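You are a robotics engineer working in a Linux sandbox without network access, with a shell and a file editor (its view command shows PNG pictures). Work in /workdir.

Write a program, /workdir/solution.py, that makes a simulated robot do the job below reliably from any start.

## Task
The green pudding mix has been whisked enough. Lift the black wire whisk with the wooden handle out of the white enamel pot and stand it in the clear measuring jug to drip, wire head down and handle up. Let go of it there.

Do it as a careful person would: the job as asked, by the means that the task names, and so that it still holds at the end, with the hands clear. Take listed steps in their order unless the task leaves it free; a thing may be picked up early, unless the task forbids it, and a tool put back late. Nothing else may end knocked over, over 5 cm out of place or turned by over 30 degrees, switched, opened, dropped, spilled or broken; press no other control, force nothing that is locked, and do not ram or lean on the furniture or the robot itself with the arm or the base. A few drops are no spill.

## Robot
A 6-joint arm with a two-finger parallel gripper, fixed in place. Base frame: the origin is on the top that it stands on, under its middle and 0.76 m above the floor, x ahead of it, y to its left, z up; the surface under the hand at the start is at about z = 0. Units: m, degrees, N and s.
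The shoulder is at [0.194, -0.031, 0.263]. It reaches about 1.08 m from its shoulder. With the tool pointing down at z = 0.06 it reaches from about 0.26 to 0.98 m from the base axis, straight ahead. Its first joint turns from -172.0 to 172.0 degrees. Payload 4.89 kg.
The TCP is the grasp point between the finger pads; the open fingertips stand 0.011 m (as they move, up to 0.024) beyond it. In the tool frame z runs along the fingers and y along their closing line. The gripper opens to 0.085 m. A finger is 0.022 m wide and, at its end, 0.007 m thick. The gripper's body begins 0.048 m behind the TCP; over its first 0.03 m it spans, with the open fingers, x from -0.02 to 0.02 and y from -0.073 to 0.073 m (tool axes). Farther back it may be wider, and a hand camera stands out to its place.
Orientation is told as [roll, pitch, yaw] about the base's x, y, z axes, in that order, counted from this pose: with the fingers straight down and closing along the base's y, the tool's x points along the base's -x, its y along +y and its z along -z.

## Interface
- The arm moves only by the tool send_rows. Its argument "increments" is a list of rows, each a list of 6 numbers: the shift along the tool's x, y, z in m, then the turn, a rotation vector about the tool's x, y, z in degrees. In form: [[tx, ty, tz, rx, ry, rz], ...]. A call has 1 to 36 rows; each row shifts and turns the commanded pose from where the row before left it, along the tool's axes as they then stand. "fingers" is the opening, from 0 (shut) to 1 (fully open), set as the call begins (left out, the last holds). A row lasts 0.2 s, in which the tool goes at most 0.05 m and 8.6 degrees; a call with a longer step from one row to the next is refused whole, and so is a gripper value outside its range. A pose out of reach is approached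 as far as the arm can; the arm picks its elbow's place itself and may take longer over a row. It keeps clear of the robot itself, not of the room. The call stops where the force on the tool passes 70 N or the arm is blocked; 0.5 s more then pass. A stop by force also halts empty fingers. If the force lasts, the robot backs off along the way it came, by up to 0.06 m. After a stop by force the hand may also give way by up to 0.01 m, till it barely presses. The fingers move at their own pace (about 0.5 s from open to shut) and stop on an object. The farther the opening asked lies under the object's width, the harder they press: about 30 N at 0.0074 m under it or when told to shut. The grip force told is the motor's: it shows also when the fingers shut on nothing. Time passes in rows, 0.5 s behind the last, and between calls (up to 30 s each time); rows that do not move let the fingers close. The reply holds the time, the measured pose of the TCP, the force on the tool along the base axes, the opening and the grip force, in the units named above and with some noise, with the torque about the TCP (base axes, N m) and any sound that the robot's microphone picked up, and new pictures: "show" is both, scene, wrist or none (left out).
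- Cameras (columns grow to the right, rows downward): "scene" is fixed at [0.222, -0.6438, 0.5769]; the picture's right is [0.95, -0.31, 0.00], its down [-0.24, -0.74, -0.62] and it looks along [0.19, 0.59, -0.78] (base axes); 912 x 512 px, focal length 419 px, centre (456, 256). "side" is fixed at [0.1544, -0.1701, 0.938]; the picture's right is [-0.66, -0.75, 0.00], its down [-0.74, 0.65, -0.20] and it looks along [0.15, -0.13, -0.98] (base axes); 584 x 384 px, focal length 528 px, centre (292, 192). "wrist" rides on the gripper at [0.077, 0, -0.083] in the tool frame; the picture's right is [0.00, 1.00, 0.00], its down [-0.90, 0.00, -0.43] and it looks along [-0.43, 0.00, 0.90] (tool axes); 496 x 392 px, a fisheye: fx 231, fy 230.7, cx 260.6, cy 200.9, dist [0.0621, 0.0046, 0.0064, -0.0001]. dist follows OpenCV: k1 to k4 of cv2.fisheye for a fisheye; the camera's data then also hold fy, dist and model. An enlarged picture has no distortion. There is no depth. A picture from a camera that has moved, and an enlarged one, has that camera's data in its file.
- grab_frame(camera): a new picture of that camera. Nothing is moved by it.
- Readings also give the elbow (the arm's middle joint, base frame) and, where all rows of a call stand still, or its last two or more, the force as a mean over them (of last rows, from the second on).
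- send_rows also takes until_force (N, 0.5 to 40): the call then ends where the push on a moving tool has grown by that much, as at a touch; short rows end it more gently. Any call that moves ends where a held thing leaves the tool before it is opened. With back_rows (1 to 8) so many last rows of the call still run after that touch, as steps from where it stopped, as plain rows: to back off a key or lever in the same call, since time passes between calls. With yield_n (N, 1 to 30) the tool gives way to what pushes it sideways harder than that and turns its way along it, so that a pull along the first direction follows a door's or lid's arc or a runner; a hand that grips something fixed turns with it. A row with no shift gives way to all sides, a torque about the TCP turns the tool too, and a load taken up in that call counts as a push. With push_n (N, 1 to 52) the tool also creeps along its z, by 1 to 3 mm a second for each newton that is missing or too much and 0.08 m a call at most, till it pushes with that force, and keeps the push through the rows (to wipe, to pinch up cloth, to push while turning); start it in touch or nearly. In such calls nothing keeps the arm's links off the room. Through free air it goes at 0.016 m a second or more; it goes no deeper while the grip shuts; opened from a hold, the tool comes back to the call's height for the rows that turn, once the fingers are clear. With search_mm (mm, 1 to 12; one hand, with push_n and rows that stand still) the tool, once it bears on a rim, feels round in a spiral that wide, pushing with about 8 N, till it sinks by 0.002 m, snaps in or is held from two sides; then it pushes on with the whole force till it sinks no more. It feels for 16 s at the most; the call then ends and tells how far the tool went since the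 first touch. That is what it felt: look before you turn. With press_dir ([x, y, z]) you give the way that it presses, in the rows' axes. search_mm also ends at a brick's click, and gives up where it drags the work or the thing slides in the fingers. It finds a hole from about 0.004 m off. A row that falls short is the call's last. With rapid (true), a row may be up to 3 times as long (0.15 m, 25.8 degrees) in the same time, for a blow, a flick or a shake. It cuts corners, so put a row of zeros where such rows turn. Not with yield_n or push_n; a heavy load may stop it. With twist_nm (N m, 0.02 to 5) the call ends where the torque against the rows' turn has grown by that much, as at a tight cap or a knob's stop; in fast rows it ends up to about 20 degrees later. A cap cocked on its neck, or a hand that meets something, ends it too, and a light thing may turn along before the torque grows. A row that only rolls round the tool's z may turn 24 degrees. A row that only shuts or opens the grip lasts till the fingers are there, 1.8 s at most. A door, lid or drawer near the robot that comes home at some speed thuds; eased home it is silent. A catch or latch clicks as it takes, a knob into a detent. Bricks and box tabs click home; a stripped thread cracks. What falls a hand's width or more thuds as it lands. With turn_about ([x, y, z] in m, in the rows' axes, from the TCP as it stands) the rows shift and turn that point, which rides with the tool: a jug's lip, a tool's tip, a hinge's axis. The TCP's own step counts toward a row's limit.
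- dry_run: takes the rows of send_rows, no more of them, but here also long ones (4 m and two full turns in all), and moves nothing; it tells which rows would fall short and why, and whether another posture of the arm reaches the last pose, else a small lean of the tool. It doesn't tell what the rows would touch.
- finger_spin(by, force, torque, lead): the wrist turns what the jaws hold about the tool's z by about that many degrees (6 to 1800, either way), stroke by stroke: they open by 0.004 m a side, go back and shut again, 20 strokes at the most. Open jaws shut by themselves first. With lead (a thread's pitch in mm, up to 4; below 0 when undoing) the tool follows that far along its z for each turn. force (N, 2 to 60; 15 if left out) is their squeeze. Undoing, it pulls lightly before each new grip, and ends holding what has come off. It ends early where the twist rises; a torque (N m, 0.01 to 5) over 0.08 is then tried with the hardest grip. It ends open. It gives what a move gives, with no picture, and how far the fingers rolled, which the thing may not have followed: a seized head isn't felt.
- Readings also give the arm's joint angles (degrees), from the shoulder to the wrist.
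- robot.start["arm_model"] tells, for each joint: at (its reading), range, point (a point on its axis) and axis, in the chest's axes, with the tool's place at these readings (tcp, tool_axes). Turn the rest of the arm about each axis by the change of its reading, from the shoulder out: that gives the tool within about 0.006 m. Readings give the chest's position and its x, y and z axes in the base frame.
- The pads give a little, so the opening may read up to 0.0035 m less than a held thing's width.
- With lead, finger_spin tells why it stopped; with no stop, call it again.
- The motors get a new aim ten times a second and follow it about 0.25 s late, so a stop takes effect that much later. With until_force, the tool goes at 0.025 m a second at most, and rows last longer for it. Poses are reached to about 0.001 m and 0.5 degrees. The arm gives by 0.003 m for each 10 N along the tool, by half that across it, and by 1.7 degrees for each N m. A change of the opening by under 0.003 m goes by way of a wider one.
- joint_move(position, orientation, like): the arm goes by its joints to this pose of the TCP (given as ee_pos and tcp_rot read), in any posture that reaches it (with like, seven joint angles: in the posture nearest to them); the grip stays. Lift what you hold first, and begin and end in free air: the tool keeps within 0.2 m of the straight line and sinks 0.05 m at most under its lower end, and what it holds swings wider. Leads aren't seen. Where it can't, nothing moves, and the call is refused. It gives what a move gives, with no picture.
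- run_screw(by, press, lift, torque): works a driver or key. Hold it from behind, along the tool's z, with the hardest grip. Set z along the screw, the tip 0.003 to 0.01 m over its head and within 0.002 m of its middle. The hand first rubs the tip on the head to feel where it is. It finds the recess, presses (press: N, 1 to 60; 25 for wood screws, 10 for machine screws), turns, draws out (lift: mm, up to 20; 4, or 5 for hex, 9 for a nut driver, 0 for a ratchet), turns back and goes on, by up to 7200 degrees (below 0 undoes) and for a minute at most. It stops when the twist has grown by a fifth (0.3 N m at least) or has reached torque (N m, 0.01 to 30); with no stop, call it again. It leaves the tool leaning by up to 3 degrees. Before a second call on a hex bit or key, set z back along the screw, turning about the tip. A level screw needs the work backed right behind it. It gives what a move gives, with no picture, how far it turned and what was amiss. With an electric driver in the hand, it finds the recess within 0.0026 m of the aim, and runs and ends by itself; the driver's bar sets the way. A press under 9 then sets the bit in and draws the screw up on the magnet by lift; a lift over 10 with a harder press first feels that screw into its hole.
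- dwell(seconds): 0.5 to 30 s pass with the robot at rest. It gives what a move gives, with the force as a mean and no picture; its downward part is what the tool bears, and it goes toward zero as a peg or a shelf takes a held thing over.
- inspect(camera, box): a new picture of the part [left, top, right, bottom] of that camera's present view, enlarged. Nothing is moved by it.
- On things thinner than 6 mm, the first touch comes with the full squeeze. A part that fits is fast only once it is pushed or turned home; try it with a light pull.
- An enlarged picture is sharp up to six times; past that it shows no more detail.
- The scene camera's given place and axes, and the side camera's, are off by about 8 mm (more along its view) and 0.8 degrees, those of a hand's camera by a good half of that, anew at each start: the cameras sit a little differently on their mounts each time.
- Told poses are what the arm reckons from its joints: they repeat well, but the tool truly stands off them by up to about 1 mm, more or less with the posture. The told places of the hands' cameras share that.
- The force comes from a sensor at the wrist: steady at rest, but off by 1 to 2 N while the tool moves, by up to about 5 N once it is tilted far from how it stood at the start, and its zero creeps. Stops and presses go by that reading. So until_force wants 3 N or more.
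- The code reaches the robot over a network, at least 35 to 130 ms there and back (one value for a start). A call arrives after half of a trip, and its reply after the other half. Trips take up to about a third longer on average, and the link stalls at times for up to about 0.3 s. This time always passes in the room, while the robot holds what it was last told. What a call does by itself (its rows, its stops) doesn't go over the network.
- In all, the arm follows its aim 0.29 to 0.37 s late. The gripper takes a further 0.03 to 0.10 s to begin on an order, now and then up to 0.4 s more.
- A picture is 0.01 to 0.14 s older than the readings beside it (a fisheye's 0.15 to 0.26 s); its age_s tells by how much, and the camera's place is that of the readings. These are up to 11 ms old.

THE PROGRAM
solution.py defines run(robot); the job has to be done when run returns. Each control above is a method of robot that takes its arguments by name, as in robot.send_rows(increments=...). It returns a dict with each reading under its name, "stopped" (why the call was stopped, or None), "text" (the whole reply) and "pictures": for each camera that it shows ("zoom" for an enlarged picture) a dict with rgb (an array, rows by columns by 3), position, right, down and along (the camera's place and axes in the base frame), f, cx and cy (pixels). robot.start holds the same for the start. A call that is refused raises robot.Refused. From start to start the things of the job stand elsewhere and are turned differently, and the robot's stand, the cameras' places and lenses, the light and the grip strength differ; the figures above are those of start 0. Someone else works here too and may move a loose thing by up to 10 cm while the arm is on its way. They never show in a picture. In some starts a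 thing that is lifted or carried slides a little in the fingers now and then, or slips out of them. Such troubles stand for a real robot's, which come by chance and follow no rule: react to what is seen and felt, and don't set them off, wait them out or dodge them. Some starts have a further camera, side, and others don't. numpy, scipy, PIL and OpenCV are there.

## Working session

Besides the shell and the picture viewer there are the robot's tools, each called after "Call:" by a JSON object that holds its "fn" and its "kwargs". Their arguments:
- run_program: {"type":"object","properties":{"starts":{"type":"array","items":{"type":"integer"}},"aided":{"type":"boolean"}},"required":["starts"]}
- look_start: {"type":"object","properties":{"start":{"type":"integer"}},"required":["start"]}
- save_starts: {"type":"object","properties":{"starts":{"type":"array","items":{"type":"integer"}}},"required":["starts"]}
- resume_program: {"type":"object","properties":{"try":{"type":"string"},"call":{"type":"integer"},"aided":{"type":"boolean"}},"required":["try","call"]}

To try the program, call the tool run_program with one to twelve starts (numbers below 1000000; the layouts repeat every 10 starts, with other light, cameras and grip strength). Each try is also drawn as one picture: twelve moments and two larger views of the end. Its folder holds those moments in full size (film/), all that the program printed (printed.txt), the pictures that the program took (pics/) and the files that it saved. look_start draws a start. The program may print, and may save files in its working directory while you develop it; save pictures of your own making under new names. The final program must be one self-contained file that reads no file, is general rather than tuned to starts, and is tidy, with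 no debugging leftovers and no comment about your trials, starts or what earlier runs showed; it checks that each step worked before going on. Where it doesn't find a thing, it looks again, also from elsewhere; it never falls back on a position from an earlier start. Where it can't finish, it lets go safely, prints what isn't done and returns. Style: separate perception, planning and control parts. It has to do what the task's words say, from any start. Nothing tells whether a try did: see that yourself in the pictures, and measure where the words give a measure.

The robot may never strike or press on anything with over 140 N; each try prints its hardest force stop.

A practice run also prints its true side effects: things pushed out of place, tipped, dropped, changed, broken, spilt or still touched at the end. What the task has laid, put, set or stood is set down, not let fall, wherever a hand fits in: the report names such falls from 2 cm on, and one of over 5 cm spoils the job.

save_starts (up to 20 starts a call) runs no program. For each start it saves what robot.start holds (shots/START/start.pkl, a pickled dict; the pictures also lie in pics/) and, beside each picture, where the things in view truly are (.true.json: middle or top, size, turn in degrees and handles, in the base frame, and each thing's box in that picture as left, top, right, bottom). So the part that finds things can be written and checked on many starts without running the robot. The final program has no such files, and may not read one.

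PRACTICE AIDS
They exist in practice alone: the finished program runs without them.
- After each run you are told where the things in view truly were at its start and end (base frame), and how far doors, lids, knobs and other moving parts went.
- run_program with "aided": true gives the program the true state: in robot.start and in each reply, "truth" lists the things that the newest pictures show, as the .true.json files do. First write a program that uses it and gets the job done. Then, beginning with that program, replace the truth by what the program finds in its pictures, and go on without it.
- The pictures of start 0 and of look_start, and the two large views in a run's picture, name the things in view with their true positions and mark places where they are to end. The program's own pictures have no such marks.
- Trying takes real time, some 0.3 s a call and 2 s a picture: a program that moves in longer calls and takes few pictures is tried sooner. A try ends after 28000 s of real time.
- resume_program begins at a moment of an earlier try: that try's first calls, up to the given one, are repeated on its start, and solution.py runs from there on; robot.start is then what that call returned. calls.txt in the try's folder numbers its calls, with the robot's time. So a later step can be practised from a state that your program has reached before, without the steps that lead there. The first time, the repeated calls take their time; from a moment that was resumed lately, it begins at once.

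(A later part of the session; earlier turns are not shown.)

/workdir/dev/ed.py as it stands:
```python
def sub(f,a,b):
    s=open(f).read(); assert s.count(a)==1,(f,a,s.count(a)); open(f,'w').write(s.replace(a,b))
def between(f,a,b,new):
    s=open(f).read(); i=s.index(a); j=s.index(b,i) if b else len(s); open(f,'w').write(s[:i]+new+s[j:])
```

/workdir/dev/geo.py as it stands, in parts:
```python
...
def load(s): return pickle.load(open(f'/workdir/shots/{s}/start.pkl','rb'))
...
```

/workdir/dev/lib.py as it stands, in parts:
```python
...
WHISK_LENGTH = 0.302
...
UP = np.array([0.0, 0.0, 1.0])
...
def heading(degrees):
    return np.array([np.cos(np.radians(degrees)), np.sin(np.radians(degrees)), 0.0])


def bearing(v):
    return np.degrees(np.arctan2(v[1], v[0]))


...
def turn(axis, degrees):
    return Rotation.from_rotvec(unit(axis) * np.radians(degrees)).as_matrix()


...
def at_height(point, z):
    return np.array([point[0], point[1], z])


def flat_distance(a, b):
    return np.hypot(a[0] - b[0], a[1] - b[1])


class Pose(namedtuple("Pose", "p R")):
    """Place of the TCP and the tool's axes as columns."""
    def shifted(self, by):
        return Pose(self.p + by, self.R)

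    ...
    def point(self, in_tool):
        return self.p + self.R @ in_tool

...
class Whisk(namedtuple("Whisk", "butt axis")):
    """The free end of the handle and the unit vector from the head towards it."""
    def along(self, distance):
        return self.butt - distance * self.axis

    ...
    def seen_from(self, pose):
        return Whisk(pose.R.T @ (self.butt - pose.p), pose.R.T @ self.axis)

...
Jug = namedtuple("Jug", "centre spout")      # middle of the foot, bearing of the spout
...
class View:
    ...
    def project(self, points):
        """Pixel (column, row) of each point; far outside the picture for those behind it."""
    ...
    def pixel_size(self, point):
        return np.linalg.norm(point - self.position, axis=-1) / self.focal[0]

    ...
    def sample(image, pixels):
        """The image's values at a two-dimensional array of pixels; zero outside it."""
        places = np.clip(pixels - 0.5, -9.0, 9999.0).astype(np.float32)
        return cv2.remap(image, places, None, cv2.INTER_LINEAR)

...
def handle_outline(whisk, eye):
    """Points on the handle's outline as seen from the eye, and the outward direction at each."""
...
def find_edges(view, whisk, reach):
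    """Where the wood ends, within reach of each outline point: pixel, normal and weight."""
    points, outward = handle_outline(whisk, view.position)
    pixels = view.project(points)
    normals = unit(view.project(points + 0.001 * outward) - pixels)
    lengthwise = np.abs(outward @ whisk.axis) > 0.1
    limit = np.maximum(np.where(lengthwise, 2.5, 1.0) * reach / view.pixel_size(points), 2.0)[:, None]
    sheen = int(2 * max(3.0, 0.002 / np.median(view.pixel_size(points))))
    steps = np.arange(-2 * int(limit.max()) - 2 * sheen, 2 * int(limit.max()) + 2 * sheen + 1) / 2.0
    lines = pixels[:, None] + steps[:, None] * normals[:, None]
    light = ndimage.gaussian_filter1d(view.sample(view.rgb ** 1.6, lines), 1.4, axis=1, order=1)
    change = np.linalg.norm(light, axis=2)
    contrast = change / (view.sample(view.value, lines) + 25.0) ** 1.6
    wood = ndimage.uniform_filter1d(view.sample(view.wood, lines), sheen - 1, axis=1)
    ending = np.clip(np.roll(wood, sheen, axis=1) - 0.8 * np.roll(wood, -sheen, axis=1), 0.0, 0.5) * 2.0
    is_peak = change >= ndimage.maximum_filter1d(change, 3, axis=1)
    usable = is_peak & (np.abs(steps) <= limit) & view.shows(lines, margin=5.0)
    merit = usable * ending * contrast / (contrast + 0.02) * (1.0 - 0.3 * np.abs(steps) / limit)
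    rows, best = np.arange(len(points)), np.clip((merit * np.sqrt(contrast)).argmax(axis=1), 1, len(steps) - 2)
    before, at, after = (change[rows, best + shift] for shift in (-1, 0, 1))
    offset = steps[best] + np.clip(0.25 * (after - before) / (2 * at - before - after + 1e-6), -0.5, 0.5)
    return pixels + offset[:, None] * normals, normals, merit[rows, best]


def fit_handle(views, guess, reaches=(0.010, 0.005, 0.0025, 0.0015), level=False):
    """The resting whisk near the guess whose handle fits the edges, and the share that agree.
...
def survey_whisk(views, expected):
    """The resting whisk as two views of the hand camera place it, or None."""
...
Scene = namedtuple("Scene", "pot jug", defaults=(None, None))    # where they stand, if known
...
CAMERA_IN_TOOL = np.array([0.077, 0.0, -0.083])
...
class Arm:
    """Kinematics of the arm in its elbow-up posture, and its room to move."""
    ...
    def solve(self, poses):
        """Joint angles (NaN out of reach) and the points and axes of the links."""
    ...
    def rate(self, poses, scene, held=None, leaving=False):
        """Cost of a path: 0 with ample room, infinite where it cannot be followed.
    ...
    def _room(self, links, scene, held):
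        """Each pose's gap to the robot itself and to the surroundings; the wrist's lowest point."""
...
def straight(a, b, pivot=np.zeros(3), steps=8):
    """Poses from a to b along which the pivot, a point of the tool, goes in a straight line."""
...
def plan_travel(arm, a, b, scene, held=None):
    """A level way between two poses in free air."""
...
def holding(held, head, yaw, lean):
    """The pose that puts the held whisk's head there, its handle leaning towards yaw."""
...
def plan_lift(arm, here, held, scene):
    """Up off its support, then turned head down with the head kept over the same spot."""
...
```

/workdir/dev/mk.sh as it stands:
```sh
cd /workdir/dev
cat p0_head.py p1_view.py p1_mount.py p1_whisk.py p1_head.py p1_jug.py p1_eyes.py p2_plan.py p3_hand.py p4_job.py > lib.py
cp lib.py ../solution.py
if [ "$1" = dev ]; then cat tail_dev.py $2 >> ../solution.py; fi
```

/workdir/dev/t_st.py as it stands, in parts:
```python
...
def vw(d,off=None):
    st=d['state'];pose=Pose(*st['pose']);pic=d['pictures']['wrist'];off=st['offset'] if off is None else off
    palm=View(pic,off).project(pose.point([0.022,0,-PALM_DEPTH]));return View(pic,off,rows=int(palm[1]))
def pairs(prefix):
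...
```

Call:
{"fn": "run_program", "kwargs": {"starts": [357,363,322,208,203,311,330,349], "aided": true}}

```text
start 357: the program ran to its end; ended at 139 s after 88 calls; force stops 0; side effects: none; picture: runs/017_start357/film.png
truly, at the start (base frame, m): whisk middle [0.219, -0.559, 0.083], turned 113.0 degrees; jug top [0.141, -0.285, 0.004], turned -131.0 degrees; lid middle [0.011, -0.859, 0.087], turned 147.0 degrees; yellow pudding cup middle [-0.051, -0.758, 0.023], turned 135.0 degrees; orange pudding cup middle [-0.12, -0.694, 0.023], turned 152.0 degrees; red pudding cup middle [-0.184, -0.625, 0.023], turned 169.0 degrees; pandan essence bottle middle [0.011, -0.859, 0.045], turned 147.0 degrees; enamel pot middle [0.268, -0.615, 0.046], turned 135.0 degrees; blue pudding cup middle [-0.139, -0.817, 0.023], turned -174.0 degrees; white pudding cup middle [-0.202, -0.748, 0.023], turned -157.0 degrees; agar box flap middle [-0.068, -0.931, 0.092], turned to 110.0 degrees (shut 0.0, open 150.0); empty agar box middle [-0.053, -0.916, 0.038], turned 135.0 degrees; agar box flap middle [0.138, -0.937, 0.075], turned to -0.0 degrees (shut 0.0, open 150.0); purple pudding cup middle [-0.272, -0.684, 0.023], turned -140.0 degrees; measuring jug middle [0.131, -0.296, 0.073], turned -131.0 degrees; lid middle [0.011, -0.979, 0.064], turned 135.0 degrees
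truly, at the end (base frame, m): whisk middle [0.11, -0.261, 0.139], turned 140.0 degrees; jug top [0.141, -0.285, 0.004], turned -131.0 degrees; measuring jug middle [0.131, -0.296, 0.073], turned -131.0 degrees
truly, parts that move: agar box flap turns from 0 (shut) to 150 (open) degrees: 110 at the start, 110 to 110 on the way, 110 at the end; agar box flap turns from 0 (shut) to 150 (open) degrees: -0 at the start, -0 to -0 on the way, -0 at the end; kitchen scale tare button slides from 0 (shut) to 2 (open) mm: -0 at the start, -0 to -0 on the way, -0 at the end
Setback: the whisk is not in the fingers.
Done: the whisk stands in the jug, head down, and the hand is clear.

start 363: the program ran to its end; ended at 106 s after 65 calls; force stops 0; side effects: whisk was dropped, not set down; picture: runs/017_start363/film.png
truly, at the start (base frame, m): whisk middle [0.448, 0.013, 0.083], turned -67.0 degrees; jug top [0.577, -0.215, 0.004], turned -131.0 degrees; measuring jug middle [0.567, -0.226, 0.073], turned -131.0 degrees; lid middle [0.849, -0.205, 0.194], turned -70.0 degrees; enamel pot middle [0.399, 0.068, 0.046], turned -45.0 degrees; spoon middle [0.25, -0.044, 0.009], turned -42.0 degrees; kitchen scale middle [0.69, -0.35, 0.009], turned -45.0 degrees; dial middle [0.817, -0.06, 0.048], turned to 0.0 degrees (shut 0.0, open 355.0); coconut milk bottle middle [0.849, -0.205, 0.099], turned -70.0 degrees; kitchen timer middle [0.817, -0.06, 0.017], turned -45.0 degrees; red pudding cup middle [0.679, 0.13, 0.023], turned -11.0 degrees; lid middle [0.859, 0.089, 0.201], turned -45.0 degrees; kitchen scale tare button middle [0.668, -0.449, 0.019], slid to -0.0 (shut 0.0, open 0.002)
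truly, at the end (base frame, m): whisk middle [0.474, -0.084, 0.131], turned -60.0 degrees; jug top [0.582, -0.216, 0.004], turned -131.0 degrees; measuring jug middle [0.573, -0.228, 0.073], turned -131.0 degrees; enamel pot middle [0.399, 0.068, 0.046], turned -45.0 degrees; spoon middle [0.25, -0.044, 0.009], turned -42.0 degrees; lid middle [0.849, -0.205, 0.194], turned -70.0 degrees
truly, parts that move: dial turns from 0 (shut) to 355 (open) degrees: 0 at the start, 0 to 0 on the way, 0 at the end; kitchen scale tare button slides from 0 (shut) to 2 (open) mm: -0 at the start, -0 to -0 on the way, -0 at the end
Setback: the whisk is not in the fingers.
Setback: there is no free way for the arm.
Setback: there is no free way for the arm.
Setback: there is no free way for the arm.
Setback: there is no free way for the arm.
Setback: there is no free way for the arm.
Setback: there is no free way for the arm.
Not done: the whisk has not been stood in the jug.

start 322: the program ran to its end; ended at 247 s after 133 calls; force stops 0; side effects: none; picture: runs/017_start322/film.png
truly, at the start (base frame, m): whisk middle [0.517, 0.261, 0.083], turned -157.0 degrees; jug top [0.265, 0.301, 0.004], turned -135.0 degrees; measuring jug middle [0.255, 0.29, 0.073], turned -135.0 degrees; spoon middle [0.46, 0.46, 0.009], turned -132.0 degrees; enamel pot middle [0.572, 0.311, 0.046], turned -135.0 degrees
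truly, at the end (base frame, m): whisk middle [0.277, 0.262, 0.133], turned -74.0 degrees; jug top [0.265, 0.301, 0.004], turned -135.0 degrees; measuring jug middle [0.255, 0.29, 0.073], turned -135.0 degrees; spoon middle [0.46, 0.46, 0.009], turned -132.0 degrees
truly, parts that move: dial turns from 0 (shut) to 355 (open) degrees: 0 at the start, 0 to 0 on the way, 0 at the end; agar box flap turns from 0 (shut) to 150 (open) degrees: -0 at the start, -0 to -0 on the way, -0 at the end; agar box flap turns from 0 (shut) to 150 (open) degrees: 110 at the start, 110 to 110 on the way, 110 at the end
Setback: the whisk is not in the fingers.
Setback: the grip did not suit the jug, so the whisk is back in the pot.
Setback: the whisk is not seen standing in the jug.
Done: the whisk stands in the jug, head down, and the hand is clear.

start 208: the program ran to its end; ended at 102 s after 61 calls; force stops 0; side effects: none; picture: runs/017_start208/film.png
truly, at the start (base frame, m): whisk middle [0.499, 0.279, 0.083], turned -157.0 degrees; jug top [0.296, 0.133, 0.004], turned -126.0 degrees; measuring jug middle [0.287, 0.121, 0.073], turned -126.0 degrees; enamel pot middle [0.554, 0.328, 0.046], turned -135.0 degrees; red pudding cup middle [0.625, -0.184, 0.023], turned -101.0 degrees; orange pudding cup middle [0.694, -0.12, 0.023], turned -118.0 degrees; yellow pudding cup middle [0.758, -0.051, 0.023], turned -135.0 degrees; lid middle [0.29, -0.353, 0.194], turned -160.0 degrees; lid middle [0.583, -0.364, 0.201], turned -135.0 degrees
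truly, at the end (base frame, m): whisk middle [0.455, 0.178, 0.088], turned -131.0 degrees; jug top [0.296, 0.133, 0.004], turned -126.0 degrees; measuring jug middle [0.287, 0.121, 0.073], turned -126.0 degrees; enamel pot middle [0.554, 0.328, 0.046], turned -135.0 degrees; spoon middle [0.442, 0.477, 0.009], turned -132.0 degrees
Setback: the whisk is not in the fingers.
Setback: there is no free way for the arm.
Setback: there is no free way for the arm.
Setback: there is no free way for the arm.
Setback: there is no free way for the arm.
Setback: there is no free way for the arm.
Setback: there is no free way for the arm.
Not done: the whisk has not been stood in the jug.

start 203: the program ran to its end; ended at 161 s after 111 calls; force stops 0; side effects: none; picture: runs/017_start203/film.png
truly, at the start (base frame, m): whisk middle [0.448, 0.013, 0.083], turned -67.0 degrees; jug top [0.577, -0.215, 0.004], turned -131.0 degrees; lid middle [0.484, 0.364, 0.087], turned -33.0 degrees; agar box flap middle [0.563, 0.436, 0.092], turned to 110.0 degrees (shut 0.0, open 150.0); pandan essence bottle middle [0.484, 0.364, 0.045], turned -33.0 degrees; lid middle [0.484, 0.485, 0.064], turned -45.0 degrees; empty agar box middle [0.548, 0.421, 0.038], turned -45.0 degrees; agar box flap middle [0.357, 0.442, 0.075], turned to -0.0 degrees (shut 0.0, open 150.0); yellow pudding cup middle [0.546, 0.263, 0.023], turned -45.0 degrees; lid middle [0.392, 0.548, 0.119], turned -45.0 degrees; salt jar middle [0.484, 0.485, 0.034], turned -45.0 degrees; blue pudding cup middle [0.633, 0.323, 0.023], turned 6.0 degrees; box of agar powder middle [0.359, 0.444, 0.038], turned -45.0 degrees; sugar jar middle [0.392, 0.548, 0.062], turned -45.0 degrees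; orange pudding cup middle [0.615, 0.2, 0.023], turned -28.0 degrees; white pudding cup middle [0.697, 0.253, 0.023], turned 23.0 degrees
truly, at the end (base frame, m): whisk middle [0.469, -0.025, 0.116], turned -63.0 degrees; jug top [0.577, -0.215, 0.004], turned -131.0 degrees; measuring jug middle [0.567, -0.226, 0.073], turned -131.0 degrees; lid middle [0.849, -0.205, 0.194], turned -70.0 degrees; kitchen scale middle [0.69, -0.35, 0.009], turned -45.0 degrees; kitchen scale tare button middle [0.668, -0.449, 0.019], slid to -0.0 (shut 0.0, open 0.002); coconut milk bottle middle [0.849, -0.205, 0.099], turned -70.0 degrees; dial middle [0.817, -0.06, 0.048], turned to 0.0 degrees (shut 0.0, open 355.0)
truly, parts that move: agar box flap turns from 0 (shut) to 150 (open) degrees: 110 at the start, 110 to 110 on the way, 110 at the end; agar box flap turns from 0 (shut) to 150 (open) degrees: -0 at the start, -0 to -0 on the way, -0 at the end; dial turns from 0 (shut) to 355 (open) degrees: 0 at the start, 0 to 0 on the way, 0 at the end; kitchen scale tare button slides from 0 (shut) to 2 (open) mm: -0 at the start, -0 to -0 on the way, -0 at the end
Setback: the whisk is not in the fingers.
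Setback: the arm cannot get at the handle.
Setback: the arm cannot get at the handle.
Setback: the arm cannot get at the handle.
Setback: the arm cannot get at the handle.
Setback: the arm cannot get at the handle.
Setback: the arm cannot get at the handle.
Not done: the whisk has not been stood in the jug.

start 311: the program ran to its end; ended at 195 s after 114 calls; force stops 0; side effects: none; picture: runs/017_start311/film.png
truly, at the start (base frame, m): whisk middle [0.532, 0.245, 0.083], turned -157.0 degrees; jug top [0.281, 0.285, 0.004], turned -135.0 degrees; measuring jug middle [0.27, 0.275, 0.073], turned -135.0 degrees; spoon middle [0.475, 0.444, 0.009], turned -132.0 degrees
truly, at the end (base frame, m): whisk middle [0.281, 0.246, 0.14], turned -88.0 degrees; jug top [0.281, 0.285, 0.004], turned -135.0 degrees; measuring jug middle [0.27, 0.275, 0.073], turned -135.0 degrees
Setback: the whisk is not in the fingers.
Setback: the grip did not suit the jug, so the whisk is back in the pot.
Done: the whisk stands in the jug, head down, and the hand is clear.

start 330: the program ran to its end; ended at 228 s after 145 calls; force stops 0; side effects: whisk was dropped, not set down; picture: runs/017_start330/film.png
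truly, at the start (base frame, m): whisk middle [0.326, -0.075, 0.083], turned -112.0 degrees; jug top [0.242, -0.437, 0.004], turned -94.0 degrees; lid middle [0.6, -0.085, 0.087], turned -78.0 degrees; agar box flap middle [0.565, 0.06, 0.075], turned to -0.0 degrees (shut 0.0, open 150.0); pandan essence bottle middle [0.6, -0.085, 0.045], turned -78.0 degrees; agar box flap middle [0.706, -0.09, 0.092], turned to 110.0 degrees (shut 0.0, open 150.0); box of agar powder middle [0.568, 0.06, 0.038], turned -90.0 degrees; yellow pudding cup middle [0.572, -0.2, 0.023], turned -90.0 degrees; lid middle [0.685, 0.0, 0.064], turned -90.0 degrees; enamel pot middle [0.33, -0.001, 0.046], turned -90.0 degrees; lid middle [0.665, 0.11, 0.119], turned -90.0 degrees; empty agar box middle [0.685, -0.09, 0.038], turned -90.0 degrees; salt jar middle [0.685, 0.0, 0.034], turned -90.0 degrees; orange pudding cup middle [0.576, -0.294, 0.023], turned -73.0 degrees; sugar jar middle [0.665, 0.11, 0.062], turned -90.0 degrees; blue pudding cup middle [0.676, -0.22, 0.023], turned -39.0 degrees
truly, at the end (base frame, m): whisk middle [0.084, -0.422, 0.024], turned -151.0 degrees; jug top [0.242, -0.437, 0.004], turned -94.0 degrees; measuring jug middle [0.241, -0.452, 0.073], turned -94.0 degrees; kitchen scale middle [0.24, -0.735, 0.009], turned -90.0 degrees
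truly, parts that move: agar box flap turns from 0 (shut) to 150 (open) degrees: -0 at the start, -0 to -0 on the way, -0 at the end; agar box flap turns from 0 (shut) to 150 (open) degrees: 110 at the start, 110 to 110 on the way, 110 at the end; agar box flap turns from 0 (shut) to 150 (open) degrees: -0 at the start, -0 to -0 on the way, -0 at the end; kitchen scale tare button slides from 0 (shut) to 2 (open) mm: -0 at the start, -0 to -0 on the way, -0 at the end
Setback: the whisk is not in the fingers.
Setback: the whisk is no longer where it was.
Setback: the whisk is no longer where it was.
Setback: the arm cannot get at the handle.
Setback: the whisk is no longer where it was.
Setback: the whisk is no longer where it was.
Setback: the whisk is no longer where it was.
Not done: the whisk has not been stood in the jug.

start 349: the program ran to its end; ended at 75 s after 50 calls; force stops 0; side effects: none; picture: runs/017_start349/film.png
truly, at the start (base frame, m): whisk middle [0.15, 0.383, 0.083], turned -22.0 degrees; jug top [0.52, 0.192, 0.004], turned -119.0 degrees; lid middle [0.085, 0.6, 0.087], turned 12.0 degrees; pandan essence bottle middle [0.085, 0.6, 0.045], turned 12.0 degrees; agar box flap middle [0.09, 0.706, 0.092], turned to 110.0 degrees (shut 0.0, open 150.0); agar box flap middle [-0.06, 0.565, 0.075], turned to -0.0 degrees (shut 0.0, open 150.0); enamel pot middle [0.076, 0.387, 0.046], turned 0.0 degrees; yellow pudding cup middle [0.2, 0.572, 0.023], turned 0.0 degrees; lid middle [0.0, 0.685, 0.064], turned 0.0 degrees; empty agar box middle [0.09, 0.685, 0.038], turned 0.0 degrees; box of agar powder middle [-0.06, 0.568, 0.038], turned 0.0 degrees; lid middle [-0.11, 0.665, 0.119], turned 0.0 degrees; orange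 pudding cup middle [0.294, 0.576, 0.023], turned 17.0 degrees; blue pudding cup middle [0.22, 0.676, 0.023], turned 51.0 degrees; salt jar middle [0.0, 0.685, 0.034], turned 0.0 degrees; sugar jar middle [-0.11, 0.665, 0.062], turned 0.0 degrees
truly, at the end (base frame, m): whisk middle [0.5, 0.16, 0.133], turned -120.0 degrees; jug top [0.52, 0.193, 0.004], turned -119.0 degrees; measuring jug middle [0.513, 0.18, 0.073], turned -119.0 degrees
truly, parts that move: agar box flap turns from 0 (shut) to 150 (open) degrees: 110 at the start, 110 to 110 on the way, 110 at the end; agar box flap turns from 0 (shut) to 150 (open) degrees: -0 at the start, -0 to -0 on the way, -0 at the end; kitchen scale tare button slides from 0 (shut) to 2 (open) mm: -0 at the start, -0 to -0 on the way, -0 at the end; dial turns from 0 (shut) to 355 (open) degrees: 0 at the start, 0 to 0 on the way, 0 at the end; agar box flap turns from 0 (shut) to 150 (open) degrees: -0 at the start, -0 to -0 on the way, -0 at the end
Setback: the whisk is not in the fingers.
Done: the whisk stands in the jug, head down, and the hand is clear.
```

```bash
cd /workdir; for s in 363 208; do echo == $s; awk '/not in the fingers/{p=1} p' runs/017_start$s/dev.log | cut -c1-190 | head -34; done; for s in 203 330 322; do echo == $s;  awk '/not in the fingers/{p=1} p' runs/017_start$s/dev.log | grep -v "^  move"| cut -c1-190 | head -24; done
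```

```text
== 363
PRINT Setback: the whisk is not in the fingers.
  move rise 3 t 49.7 [0.4607, -0.0403, 0.4381] F [0.1, 0.6, -0.4] gap 0.052  
  move rise 3 t 51.2 [0.4607, -0.0403, 0.4381] F [0.0, 0.1, -0.2] gap 0.0848  
14 sight_whisk 1.0s ('elev -5.5', [7.2, 48.2, -78.8], ([0.467, -0.058, 0.1], -72.0, 38))
  move find_whisk 7 t 55.8 [0.4802, -0.1162, 0.3369] F [0.3, 0.2, 0.0] gap 0.0848  
  move find_whisk 7 t 59.1 [0.4101, -0.1159, 0.3366] F [0.4, 0.4, 0.0] gap 0.0848  
16 survey_whisk 1.1s (('elev -45.8', [7.2, -14.7, 0.1], ([0.467, -0.058, 0.1], -72.0, 38)), 'agree 0.52')
16 sight_jug 2.1s ([0.576, -0.202], [-1.0, 13.4])
  move find_jug 9 t 66.1 [0.5755, -0.2589, 0.3365] F [0.3, 0.2, 0.0] gap 0.0848  
17 locate_jug 0.1s ([0.576, -0.215], [-0.5, -0.1])
  move approach_whisk 16 t 71.4 [0.4399, -0.1583, 0.1201] F [1.2, -0.7, -0.9] gap 0.0848  
18 track_whisk 0.3s (('elev -45.7', [-3.1, -18.7, -0.1], ([0.467, -0.058, 0.1], -72.0, 38)), 'agree 0.69')
18 locate_jug 0.1s None
20 sight_jug 0.1s ([0.575, -0.201], [-2.0, 14.4])
  move pick_up 3 t 75.0 [0.4399, -0.1583, 0.1202] F [1.3, -0.5, -0.7] gap 0.052  
  move pick_up 7 t 77.2 [0.4554, -0.1555, 0.1058] F [0.1, -0.6, -1.0] gap 0.052  
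  move pick_up 14 t 80.7 [0.4829, -0.1142, 0.0569] F [0.7, -0.5, -1.2] gap 0.052  
21 track_whisk 0.2s (('elev -45.7', [-4.5, -9.4, -0.1], ([0.467, -0.058, 0.1], -72.0, 38)), 'agree 0.56')
  move pick_up 3 t 83.4 [0.4869, -0.1021, 0.057] F [0.4, -0.6, -1.6] gap 0.052  
  move pick_up 3 t 85.0 [0.4869, -0.1022, 0.0569] F [0.5, -1.1, -1.3] gap 0.024  
  move pick_up 25 t 90.7 [0.5036, -0.1317, 0.3226] F [0.8, 1.8, -0.8] gap 0.024  
21 plan_placing 0.0s None
PRINT Setback: there is no free way for the arm.
21 plan_placing 0.0s None
PRINT Setback: there is no free way for the arm.
21 plan_placing 0.0s None
PRINT Setback: there is no free way for the arm.
21 plan_placing 0.0s None
PRINT Setback: there is no free way for the arm.
21 plan_placing 0.0s None
PRINT Setback: there is no free way for the arm.
21 plan_placing 0.0s None
PRINT Setback: there is no free way for the arm.
  move give_up 30 t 96.9 [0.5045, -0.1314, 0.1941] F [1.2, 1.3, -0.4] gap 0.024 stopped in row 28: the force on the tool changed by as much as was asked; the commanded pose now lies on the r
== 208
PRINT Setback: the whisk is not in the fingers.
  move rise 3 t 49.1 [0.4262, 0.1732, 0.4372] F [0.1, 1.1, 0.6] gap 0.052  
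  move rise 3 t 50.6 [0.4262, 0.1733, 0.4371] F [0.2, 0.8, 0.5] gap 0.0853  
12 sight_whisk 0.6s ('elev -46.8', [-18.5, 3.8, 18.3], ([0.471, 0.215, 0.101], -136.0, 44))
  move find_whisk 6 t 54.5 [0.4049, 0.1408, 0.3375] F [0.0, 0.2, 1.1] gap 0.0853  
  move find_whisk 7 t 57.8 [0.3448, 0.1761, 0.3372] F [-0.9, 0.1, 0.5] gap 0.0853  
14 survey_whisk 1.2s (('elev -44.5', [-11.3, -7.4, -0.1], ([0.471, 0.215, 0.101], -136.0, 44)), 'agree 0.67')
14 sight_jug 2.2s ([0.298, 0.128], [2.4, -5.4])
  move find_jug 6 t 64.4 [0.3359, 0.1903, 0.3368] F [0.1, 0.0, 0.6] gap 0.0853  
15 locate_jug 0.1s ([0.295, 0.136], [-1.1, 3.1])
  move approach_whisk 14 t 69.2 [0.427, 0.1237, 0.1317] F [-0.2, 0.9, 2.0] gap 0.0853  
16 track_whisk 0.1s (('elev -44.4', [-5.8, -9.1, -0.1], ([0.471, 0.215, 0.101], -136.0, 44)), 'agree 0.74')
16 locate_jug 0.1s ([0.295, 0.137], [-0.6, 3.6])
  move pick_up 3 t 72.1 [0.4269, 0.1237, 0.1318] F [0.0, 1.0, 1.4] gap 0.052  
  move pick_up 6 t 74.0 [0.4277, 0.1362, 0.1156] F [-0.2, 0.8, -0.2] gap 0.052  
  move pick_up 14 t 77.5 [0.4327, 0.1773, 0.0595] F [0.5, 0.5, 1.8] gap 0.052  
17 track_whisk 0.2s (('elev -44.3', [-3.6, -9.2, -0.2], ([0.471, 0.215, 0.101], -136.0, 44)), 'agree 0.61')
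  move pick_up 1 t 79.7 [0.434, 0.1791, 0.0595] F [-0.8, 0.4, 0.5] gap 0.052  
  move pick_up 3 t 81.6 [0.4339, 0.1789, 0.0596] F [-1.3, -0.7, 3.1] gap 0.0245  
  move pick_up 23 t 86.8 [0.4088, 0.1602, 0.3242] F [-0.3, -0.1, -0.8] gap 0.024  
17 plan_placing 0.0s None
PRINT Setback: there is no free way for the arm.
17 plan_placing 0.0s None
PRINT Setback: there is no free way for the arm.
17 plan_placing 0.0s None
PRINT Setback: there is no free way for the arm.
17 plan_placing 0.0s None
PRINT Setback: there is no free way for the arm.
17 plan_placing 0.0s None
PRINT Setback: there is no free way for the arm.
17 plan_placing 0.0s None
PRINT Setback: there is no free way for the arm.
  move give_up 30 t 93.0 [0.4101, 0.1591, 0.1952] F [-0.9, -0.4, 0.4] gap 0.024 stopped in row 28: the force on the tool changed by as much as was asked; the commanded pose now lies on the r
  move give_up 3 t 94.5 [0.4101, 0.1591, 0.1953] F [-0.6, -0.3, 1.4] gap 0.0395  
== 203
PRINT Setback: the whisk is not in the fingers.
11 sight_whisk 0.5s ('elev -5.6', [20.8, 59.8, -86.9], ([0.469, -0.025, 0.116], -63.0, 52))
13 survey_whisk 0.9s (('elev -53.9', [7.5, -17.3, -10.6], ([0.469, -0.025, 0.116], -63.0, 52)), 'agree 0.67')
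13 sight_jug 2.1s ([0.582, -0.208], [4.6, 6.8])
14 locate_jug 0.1s ([0.576, -0.214], [-0.9, 1.3])
PRINT Setback: the arm cannot get at the handle.
17 sight_whisk 0.5s ('elev 61.4', [0.6, -21.6, 20.8], ([0.469, -0.025, 0.116], -63.0, 52))
19 survey_whisk 1.2s (('elev -56.8', [12.3, -13.0, 13.0], ([0.469, -0.025, 0.116], -63.0, 52)), 'agree 0.56')
19 sight_jug 2.2s ([0.582, -0.208], [4.6, 6.8])
20 locate_jug 0.1s ([0.578, -0.214], [1.1, 1.3])
PRINT Setback: the arm cannot get at the handle.
23 sight_whisk 0.6s ('elev -5.6', [20.6, 58.5, -85.5], ([0.469, -0.025, 0.116], -63.0, 52))
25 survey_whisk 1.0s (('elev -54.8', [6.5, -17.7, -7.1], ([0.469, -0.025, 0.116], -63.0, 52)), 'agree 0.71')
25 sight_jug 2.4s ([0.582, -0.208], [4.6, 6.8])
26 locate_jug 0.1s ([0.576, -0.214], [-0.9, 1.3])
PRINT Setback: the arm cannot get at the handle.
29 sight_whisk 0.7s ('elev 61.4', [0.6, -21.6, 20.7], ([0.469, -0.025, 0.116], -63.0, 52))
31 survey_whisk 1.7s (('elev -56.2', [11.4, -12.5, 8.1], ([0.469, -0.025, 0.116], -63.0, 52)), 'agree 0.49')
31 sight_jug 2.5s ([0.582, -0.208], [4.6, 6.8])
32 locate_jug 0.1s ([0.578, -0.214], [1.1, 1.3])
PRINT Setback: the arm cannot get at the handle.
35 sight_whisk 0.7s ('elev -5.6', [20.3, 58.7, -85.2], ([0.469, -0.025, 0.116], -63.0, 52))
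37 survey_whisk 1.0s (('elev -53.9', [6.5, -17.6, -9.8], ([0.469, -0.025, 0.116], -63.0, 52)), 'agree 0.67')
37 sight_jug 2.5s ([0.582, -0.208], [4.6, 6.8])
== 330
PRINT Setback: the whisk is not in the fingers.
17 sight_whisk 0.5s ('elev -4.4', [8.3, 5.3, -8.3], ([0.084, -0.422, 0.024], -151.0, 4))
19 survey_whisk 1.0s (('elev -5.5', [-9.3, 9.9, 2.8], ([0.084, -0.422, 0.024], -151.0, 4)), 'agree 0.47')
19 sight_jug 2.2s ([0.238, -0.436], [-3.6, 1.5])
20 locate_jug 0.1s ([0.241, -0.435], [-1.1, 2.0])
21 track_whisk 0.2s (None, 'agree 0.00')
PRINT Setback: the whisk is no longer where it was.
24 sight_whisk 0.4s ('elev -5.1', [-6.1, 10.0, -6.7], ([0.084, -0.422, 0.024], -151.0, 4))
26 survey_whisk 1.3s (('elev -3.8', [-8.2, 11.0, 1.3], ([0.084, -0.422, 0.024], -151.0, 4)), 'agree 0.43')
26 sight_jug 2.5s ([0.238, -0.436], [-3.6, 1.5])
27 locate_jug 0.1s ([0.241, -0.435], [-1.1, 2.0])
28 track_whisk 0.2s (None, 'agree 0.00')
PRINT Setback: the whisk is no longer where it was.
31 sight_whisk 0.2s None
34 sight_whisk 0.4s ('elev -4.5', [7.9, 6.9, -8.3], ([0.084, -0.422, 0.024], -151.0, 4))
36 survey_whisk 1.2s (('elev -4.6', [-10.1, 9.7, -71.7], ([0.084, -0.422, 0.024], -151.0, 4)), 'agree 0.63')
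36 sight_jug 2.5s ([0.238, -0.436], [-3.6, 1.5])
37 locate_jug 0.1s ([0.241, -0.433], [-1.1, 4.0])
PRINT Setback: the arm cannot get at the handle.
40 sight_whisk 0.4s ('elev -4.3', [8.6, 4.7, -9.8], ([0.084, -0.422, 0.024], -151.0, 4))
42 survey_whisk 1.2s (('elev -6.3', [-8.9, 9.7, 4.8], ([0.084, -0.422, 0.024], -151.0, 4)), 'agree 0.46')
42 sight_jug 2.4s ([0.238, -0.436], [-3.6, 1.5])
43 locate_jug 0.1s ([0.241, -0.433], [-1.1, 4.0])
44 track_whisk 0.2s (None, 'agree 0.00')
== 322
PRINT Setback: the whisk is not in the fingers.
12 sight_whisk 0.6s ('elev -5.3', [2.7, -6.8, 6.3], ([0.54, -0.019, 0.019], 157.0, 145))
14 survey_whisk 1.8s (('elev -8.8', [-7.2, -2.8, 15.2], ([0.54, -0.019, 0.019], 157.0, 145)), 'agree 0.63')
14 sight_jug 2.2s ([0.264, 0.294], [-0.9, -7.0])
15 locate_jug 0.1s ([0.263, 0.302], [-2.4, 1.5])
16 track_whisk 0.2s (('elev -8.9', [-1.1, 3.0, 15.2], ([0.54, -0.019, 0.019], 157.0, 145)), 'agree 1.00')
16 locate_jug 0.1s None
18 sight_jug 0.1s ([0.265, 0.297], [0.1, -4.0])
19 track_whisk 0.2s (('elev -9.0', [-0.6, 5.0, 15.1], ([0.54, -0.019, 0.019], 157.0, 145)), 'agree 0.74')
19 plan_placing 0.0s None
PRINT Setback: the grip did not suit the jug, so the whisk is back in the pot.
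22 sight_whisk 0.6s ('elev 28.2', [2.5, -1.7, 9.7], ([0.531, 0.242, 0.08], -137.0, 137))
24 survey_whisk 1.0s (('elev 26.6', [-0.1, 1.5, -0.6], ([0.531, 0.242, 0.08], -137.0, 137)), 'agree 0.90')
24 sight_jug 2.4s ([0.264, 0.294], [-0.9, -7.0])
25 locate_jug 0.1s ([0.263, 0.302], [-2.4, 1.5])
26 track_whisk 0.1s (('elev 26.2', [2.5, 2.1, 0.1], ([0.531, 0.242, 0.08], -137.0, 137)), 'agree 0.94')
26 locate_jug 0.1s ([0.265, 0.301], [0.1, -0.0])
27 track_whisk 0.2s (('elev 26.5', [3.5, 2.4, -0.2], ([0.531, 0.242, 0.08], -137.0, 137)), 'agree 0.81')
28 fit_load 0.8s clarity 0.17
28 held_whisk 0.8s ([-16.8, 0.5, -31.9], 'slant 29.9', 'tip', [133.7, -2.6, 229.9], ('elev 60.0', [2.1, 2.2, -2.1]))
28 plan_placing 0.2s Placing(yaw=-105, lean_to=-65, first_lean=np.float64(14.947544842316692), stand_off=array([0.09969386, 0.04648801, 0.        ]))
29 fit_load 0.7s clarity 0.20
29 held_whisk 0.7s ([-17.0, 0.4, -32.5], 'slant 29.8', 'tip', [133.0, -2.9, 229.6], ('elev 75.4', [0.6, 2.4, -2.3]))
29 locate_jug 0.1s ([0.263, 0.301], [-1.9, -0.0])
```

```bash
cd /workdir; python3 - <<'E'
import cv2,numpy as np
ims=[cv2.imread(f'runs/017_start{s}/film.png')[600:] for s in (363,208,203,330)]
cv2.imwrite('dev/v.png',np.vstack(ims))
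E
```

```text
(no output)
```

View /workdir/dev/v.png

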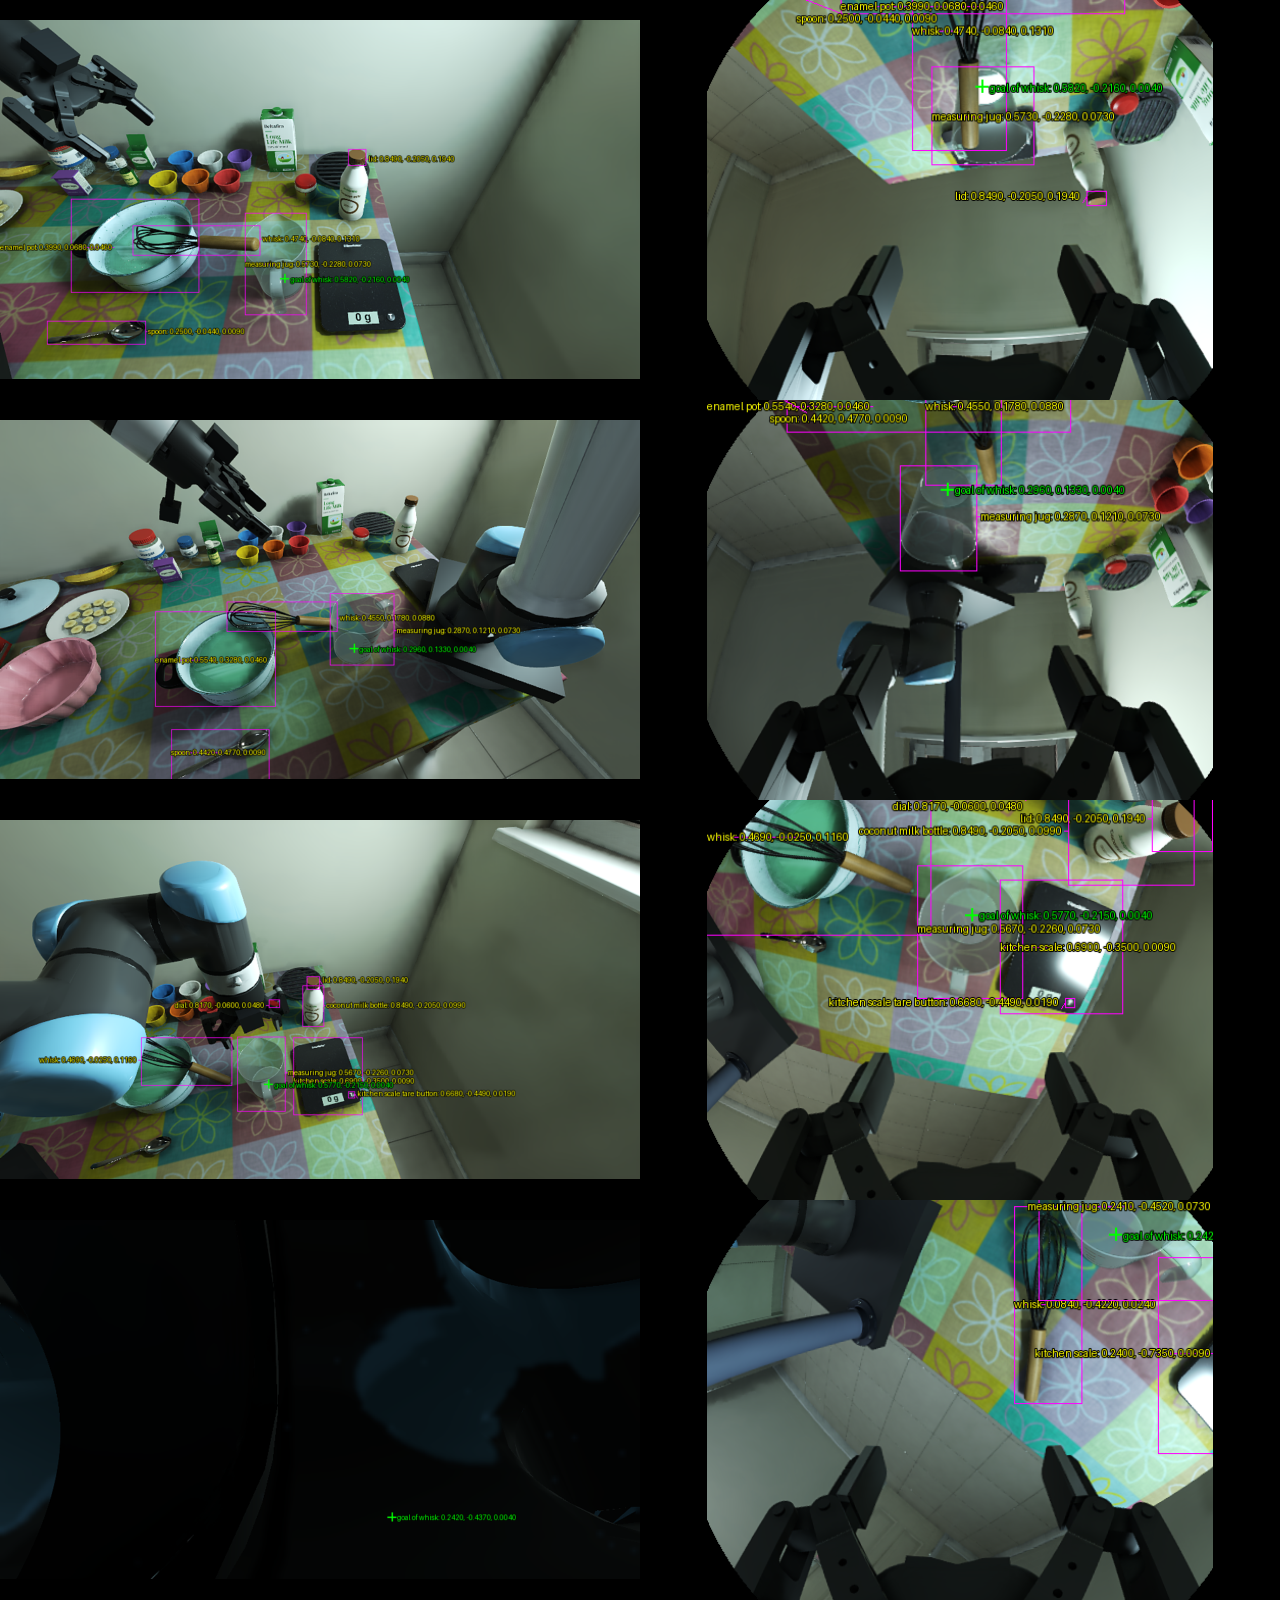

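```bash
cd /workdir/dev; cat > t_pb.py <<'E'
import sys,pickle,glob
from lib import *
np.set_printoptions(precision=3,suppress=True,linewidth=200)
for s in sys.argv[1:]:
    d=f'/workdir/runs/{s}'
    fs=sorted(glob.glob(d+'/[0-9]*.pkl'),key=lambda f:int(f.split('/')[-1].split('_')[0]))
    start=pickle.load(open(fs[0],'rb')); arm=Arm(start)
    pk=[pickle.load(open(f,'rb')) for f in fs if 'pick_up_wrist' in f]
    home=Whisk(*pk[0]['state']['whisk']); st=pk[-1]['state']; w=Whisk(*st['whisk']); jug=Jug(*st['jug']); pose=Pose(*st['pose'])
    scene=Scene(at_height(home.along(0.75*WHISK_LENGTH),0),jug)
    held=w.seen_from(pose); print(s,'slant',held.slant,held.butt,'pot',scene.pot)
    top=plan_lift(arm,pose,held,scene)[1][-1]
    for swing in (0,20,-20,40,-40,60,-60,90,-90,120,-120,180):
        head = scene.pot + turn(UP, swing) @ (home.head - scene.pot)
        resting = holding(held, head, bearing(home.axis) + swing, 90.0 - home.elevation)
        above = resting.shifted(0.14 * UP)
        q,l=arm.solve([resting]); b,su,lo=arm._room(l,scene,None)
        print(swing,arm.rate(straight(above,resting,steps=3),scene),q[0].round(),b,su,'travel',plan_travel(arm,top,above,scene,held)[0], 'cam',resting.point(CAMERA_IN_TOOL))
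E
python3 t_pb.py 017_start363 017_start208
```

```text
017_start363 slant 105.12861749123468 [-0.087  0.     0.024] pot [0.422 0.079 0.   ]
0 inf [ -5.  26. 145. 191. 124.  57.] [0.052] [-0.007] travel 0.0 cam [0.426 0.067 0.12 ]
20 inf [ -6.  30. 145. 206. 115.  35.] [0.066] [-0.007] travel 0.0 cam [0.43 0.07 0.12]
-20 inf [ -4.  20. 144. 170. 129.  82.] [0.045] [-0.007] travel 0.02706647999088812 cam [0.422 0.067 0.12 ]
40 inf [ -7.  32. 145. 215. 103.  16.] [0.084] [-0.007] travel 0.0 cam [0.433 0.073 0.12 ]
-40 inf [ -4.  15. 142. 147. 128. 107.] [0.047] [-0.007] travel 0.01248442464237546 cam [0.418 0.067 0.12 ]
60 inf [ -9.  33. 146. 218.  89.  -1.] [0.104] [-0.007] travel 0.0 cam [0.434 0.077 0.12 ]
-60 inf [ -5.  13. 139. 128. 122. 130.] [0.056] [-0.007] travel 0.0 cam [0.414 0.069 0.12 ]
90 inf [-12.  31. 147. 212.  70. -27.] [0.101] [-0.007] travel 0.0 cam [0.434 0.083 0.12 ]
-90 inf [ -7.  11. 136. 112. 108. 157.] [0.077] [-0.007] travel 0.0 cam [0.41  0.074 0.12 ]
120 inf [-13.  25. 148. 192.  55. -59.] [0.088] [-0.007] travel 0.0 cam [0.43  0.089 0.12 ]
-120 inf [ -9.  11. 135. 107.  91. 179.] [0.102] [-0.007] travel inf cam [0.41  0.081 0.12 ]
180 inf [ -13.   11.  142.  127.   59. -132.] [0.118] [-0.007] travel 0.0 cam [0.418 0.09  0.12 ]
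017_start208 slant 105.218820912981 [-0.087 -0.001  0.025] pot [0.563 0.307 0.   ]
0 inf [ 18.  34.  98.  92.  93. 177.] [0.099] [-0.005] travel inf cam [0.553 0.302 0.122]
20 inf [ 19.  34.  98.  95. 105. 162.] [0.082] [-0.005] travel 0.0028566021648985572 cam [0.556 0.299 0.122]
-20 inf [  17.   33.   99.   93.   81. -169.] [0.116] [-0.005] travel inf cam [0.552 0.306 0.122]
40 inf [ 20.  33. 100. 102. 116. 145.] [0.066] [-0.005] travel 0.0 cam [0.559 0.297 0.122]
-40 inf [  16.   33.  101.   99.   69. -153.] [0.13] [-0.005] travel inf cam [0.552 0.31  0.122]
60 inf [ 21.  34. 103. 116. 124. 125.] [0.052] [-0.005] travel 0.0 cam [0.563 0.296 0.122]
-60 inf [  16.   32.  104.  110.   59. -134.] [0.14] [-0.005] travel 2.6414358297534357 cam [0.554 0.314 0.122]
90 inf [ 21.  36. 108. 145. 130.  88.] [0.044] [-0.005] travel 0.03982990300581068 cam [0.569 0.297 0.122]
-90 inf [  15.   33.  110.  137.   51. -100.] [0.148] [-0.005] travel 0.23963209158135657 cam [0.558 0.318 0.122]
120 inf [ 21.  40. 109. 173. 123.  51.] [0.054] [-0.005] travel 0.0 cam [0.573 0.301 0.122]
-120 inf [ 15.  37. 112. 167.  54. -61.] [0.145] [-0.005] travel 0.0 cam [0.564 0.319 0.122]
180 inf [ 18.  42. 110. 192.  87.  -3.] [0.107] [-0.005] travel 0.0 cam [0.573 0.313 0.122]
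```

```bash
cd /workdir/dev; cat > t_st4.py <<'E'
from t_st import *
ims=[]
for n in sys.argv[2:]:
    f=glob.glob(f'/workdir/runs/{sys.argv[1]}/{n}_*.pkl')[0]; r=pickle.load(open(f,'rb')); v=vw(r)
    nxt=pickle.load(open(glob.glob(f'/workdir/runs/{sys.argv[1]}/{int(n)+1:02d}_*.pkl')[0],'rb'))
    W=Whisk(*r['state']['whisk'])
    w,a=fit_handle([v],W,(0.012,0.005,0.0025,0.0015),level=True); print(n,a,w.butt-W.butt)
    c=v.project(W.along(0.06)); S=2
    im=cv2.resize(v.rgb.astype(np.uint8)[:,150:380],None,fx=S,fy=S,interpolation=cv2.INTER_CUBIC)
    wd=cv2.resize((np.dstack([v.wood]*3)*255).astype(np.uint8)[:,150:380],None,fx=S,fy=S)
    e,nn,wt=find_edges(v,w,0.0015)
    for p in v.project(handle_outline(W,v.position)[0]): cv2.circle(im,tuple(((p-[150,0])*S).astype(int).tolist()),1,(0,0,255),-1)
    for p,k in zip(e,wt): cv2.circle(im,tuple(((p-[150,0])*S).astype(int).tolist()),2 if k>.15 else 0,(255,0,0),-1)
    ims+=[im[:640],wd[:640]]
cv2.imwrite('v.png',np.hstack(ims)[...,::-1])
E
python3 t_st4.py 017_start330 19 21
```

```text
19 0.3148148148148148 [-0.  0. -0.]
21 0.2962962962962963 [ 0. -0. -0.]
```

View /workdir/dev/v.png

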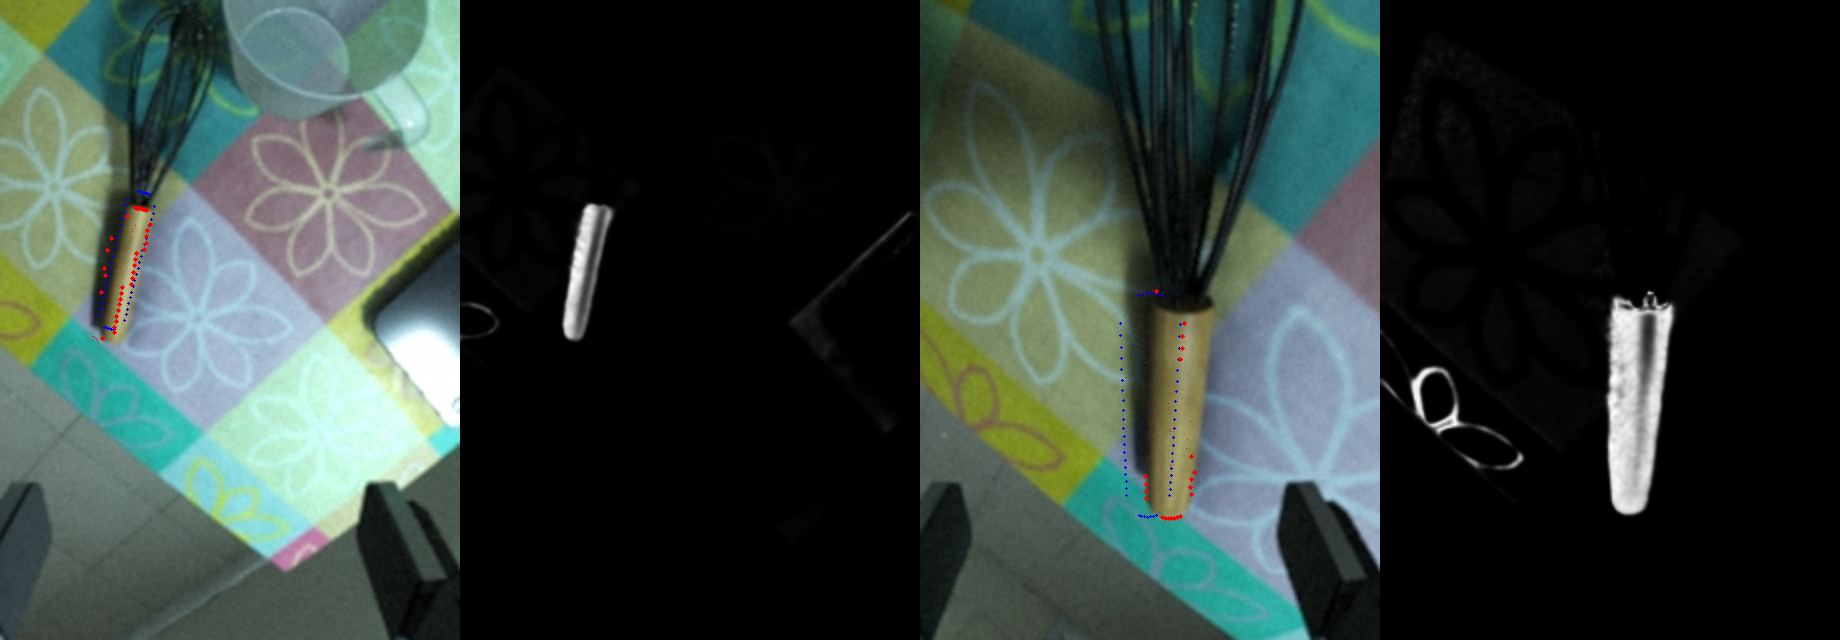

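```bash
cd /workdir/dev; cat > t_st5.py <<'E'
from t_st import *
import lib
def run(prefixes):
  E=[];T=[]
  for pre in prefixes:
    for name,views,rough,t in pairs(pre):
        w=survey_whisk(views,rough)
        if w is None: print(name,'None'); continue
        e=1e3*(w.along(.15)-t['centre']); a=fit_handle(views,w,(0.0015,),True)[1]
        if t['tilt']==25 and abs(t['centre'][2]-0.083)<0.002: E.append([w.elevation-25,*e,a*10])
        else: print(name,'%.1f'%w.elevation,t['tilt'],e,'%.2f'%a)
  E=np.array(E); print('nominal',len(E),E.mean(0),E.std(0),np.abs(E).max(0),E[:,-1].min())
def tracks(prefixes):
  P=[];N=[];rng=np.random.default_rng(0)
  for pre in prefixes:
    for f in sorted(glob.glob('/workdir/runs/'+pre+'*/*wrist.pkl')):
        if 'approach' not in f and 'pick_up' not in f: continue
        r=pickle.load(open(f,'rb'))
        if r['state']['held']: continue
        v=vw(r);W=Whisk(*r['state']['whisk'])
        def best(e): return max((fit_handle([v],e,re,level=True) for re in ((0.004,0.002,0.0015),(0.012,0.005,0.0025,0.0015))),key=lambda o:o[1])
        w,a=best(W); P.append((round(a,2),f[14:33],np.round(1e3*flat_distance(w.along(.15),r['known']['whisk']['centre']),1)))
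        N.append(best(W._replace(butt=W.butt+rng.uniform(.035,.1)*heading(bearing(W.axis)+rng.choice([-1,1])*rng.uniform(50,130))))[1])
  P.sort(); print(*P[:12],sep='\n'); print('median',P[len(P)//2][0],'err',np.sort([p[2] for p in P])[[len(P)//2,-10,-5,-1]],'neg',np.sort(N)[-5:]*10)
run(['016','017']); tracks(['016','017'])
E
python3 t_st5.py > o1.txt; cat > e3.py <<'E'
from ed import *
sub('p1_whisk.py','''    sheen = int(2 * max(3.0, 0.002 / np.median(view.pixel_size(points))))
''','''    pixel = np.median(view.pixel_size(points))
    sheen = int(2 * max(3.0, 0.002 / pixel))
''')
sub('p1_whisk.py','''    wood = ndimage.uniform_filter1d(view.sample(view.wood, lines), sheen - 1, axis=1)
''','''    matt = cv2.morphologyEx(view.wood, cv2.MORPH_CLOSE, np.ones((int(0.010 / pixel) | 1,) * 2))
    wood = ndimage.uniform_filter1d(view.sample(matt, lines), sheen - 1, axis=1)
''')
E
python3 e3.py; sh mk.sh dev; python3 t_st5.py > o2.txt; paste o1.txt o2.txt | column -t -s $'\t' | cut -c1-200
```

```text
bash: column: command not found
```

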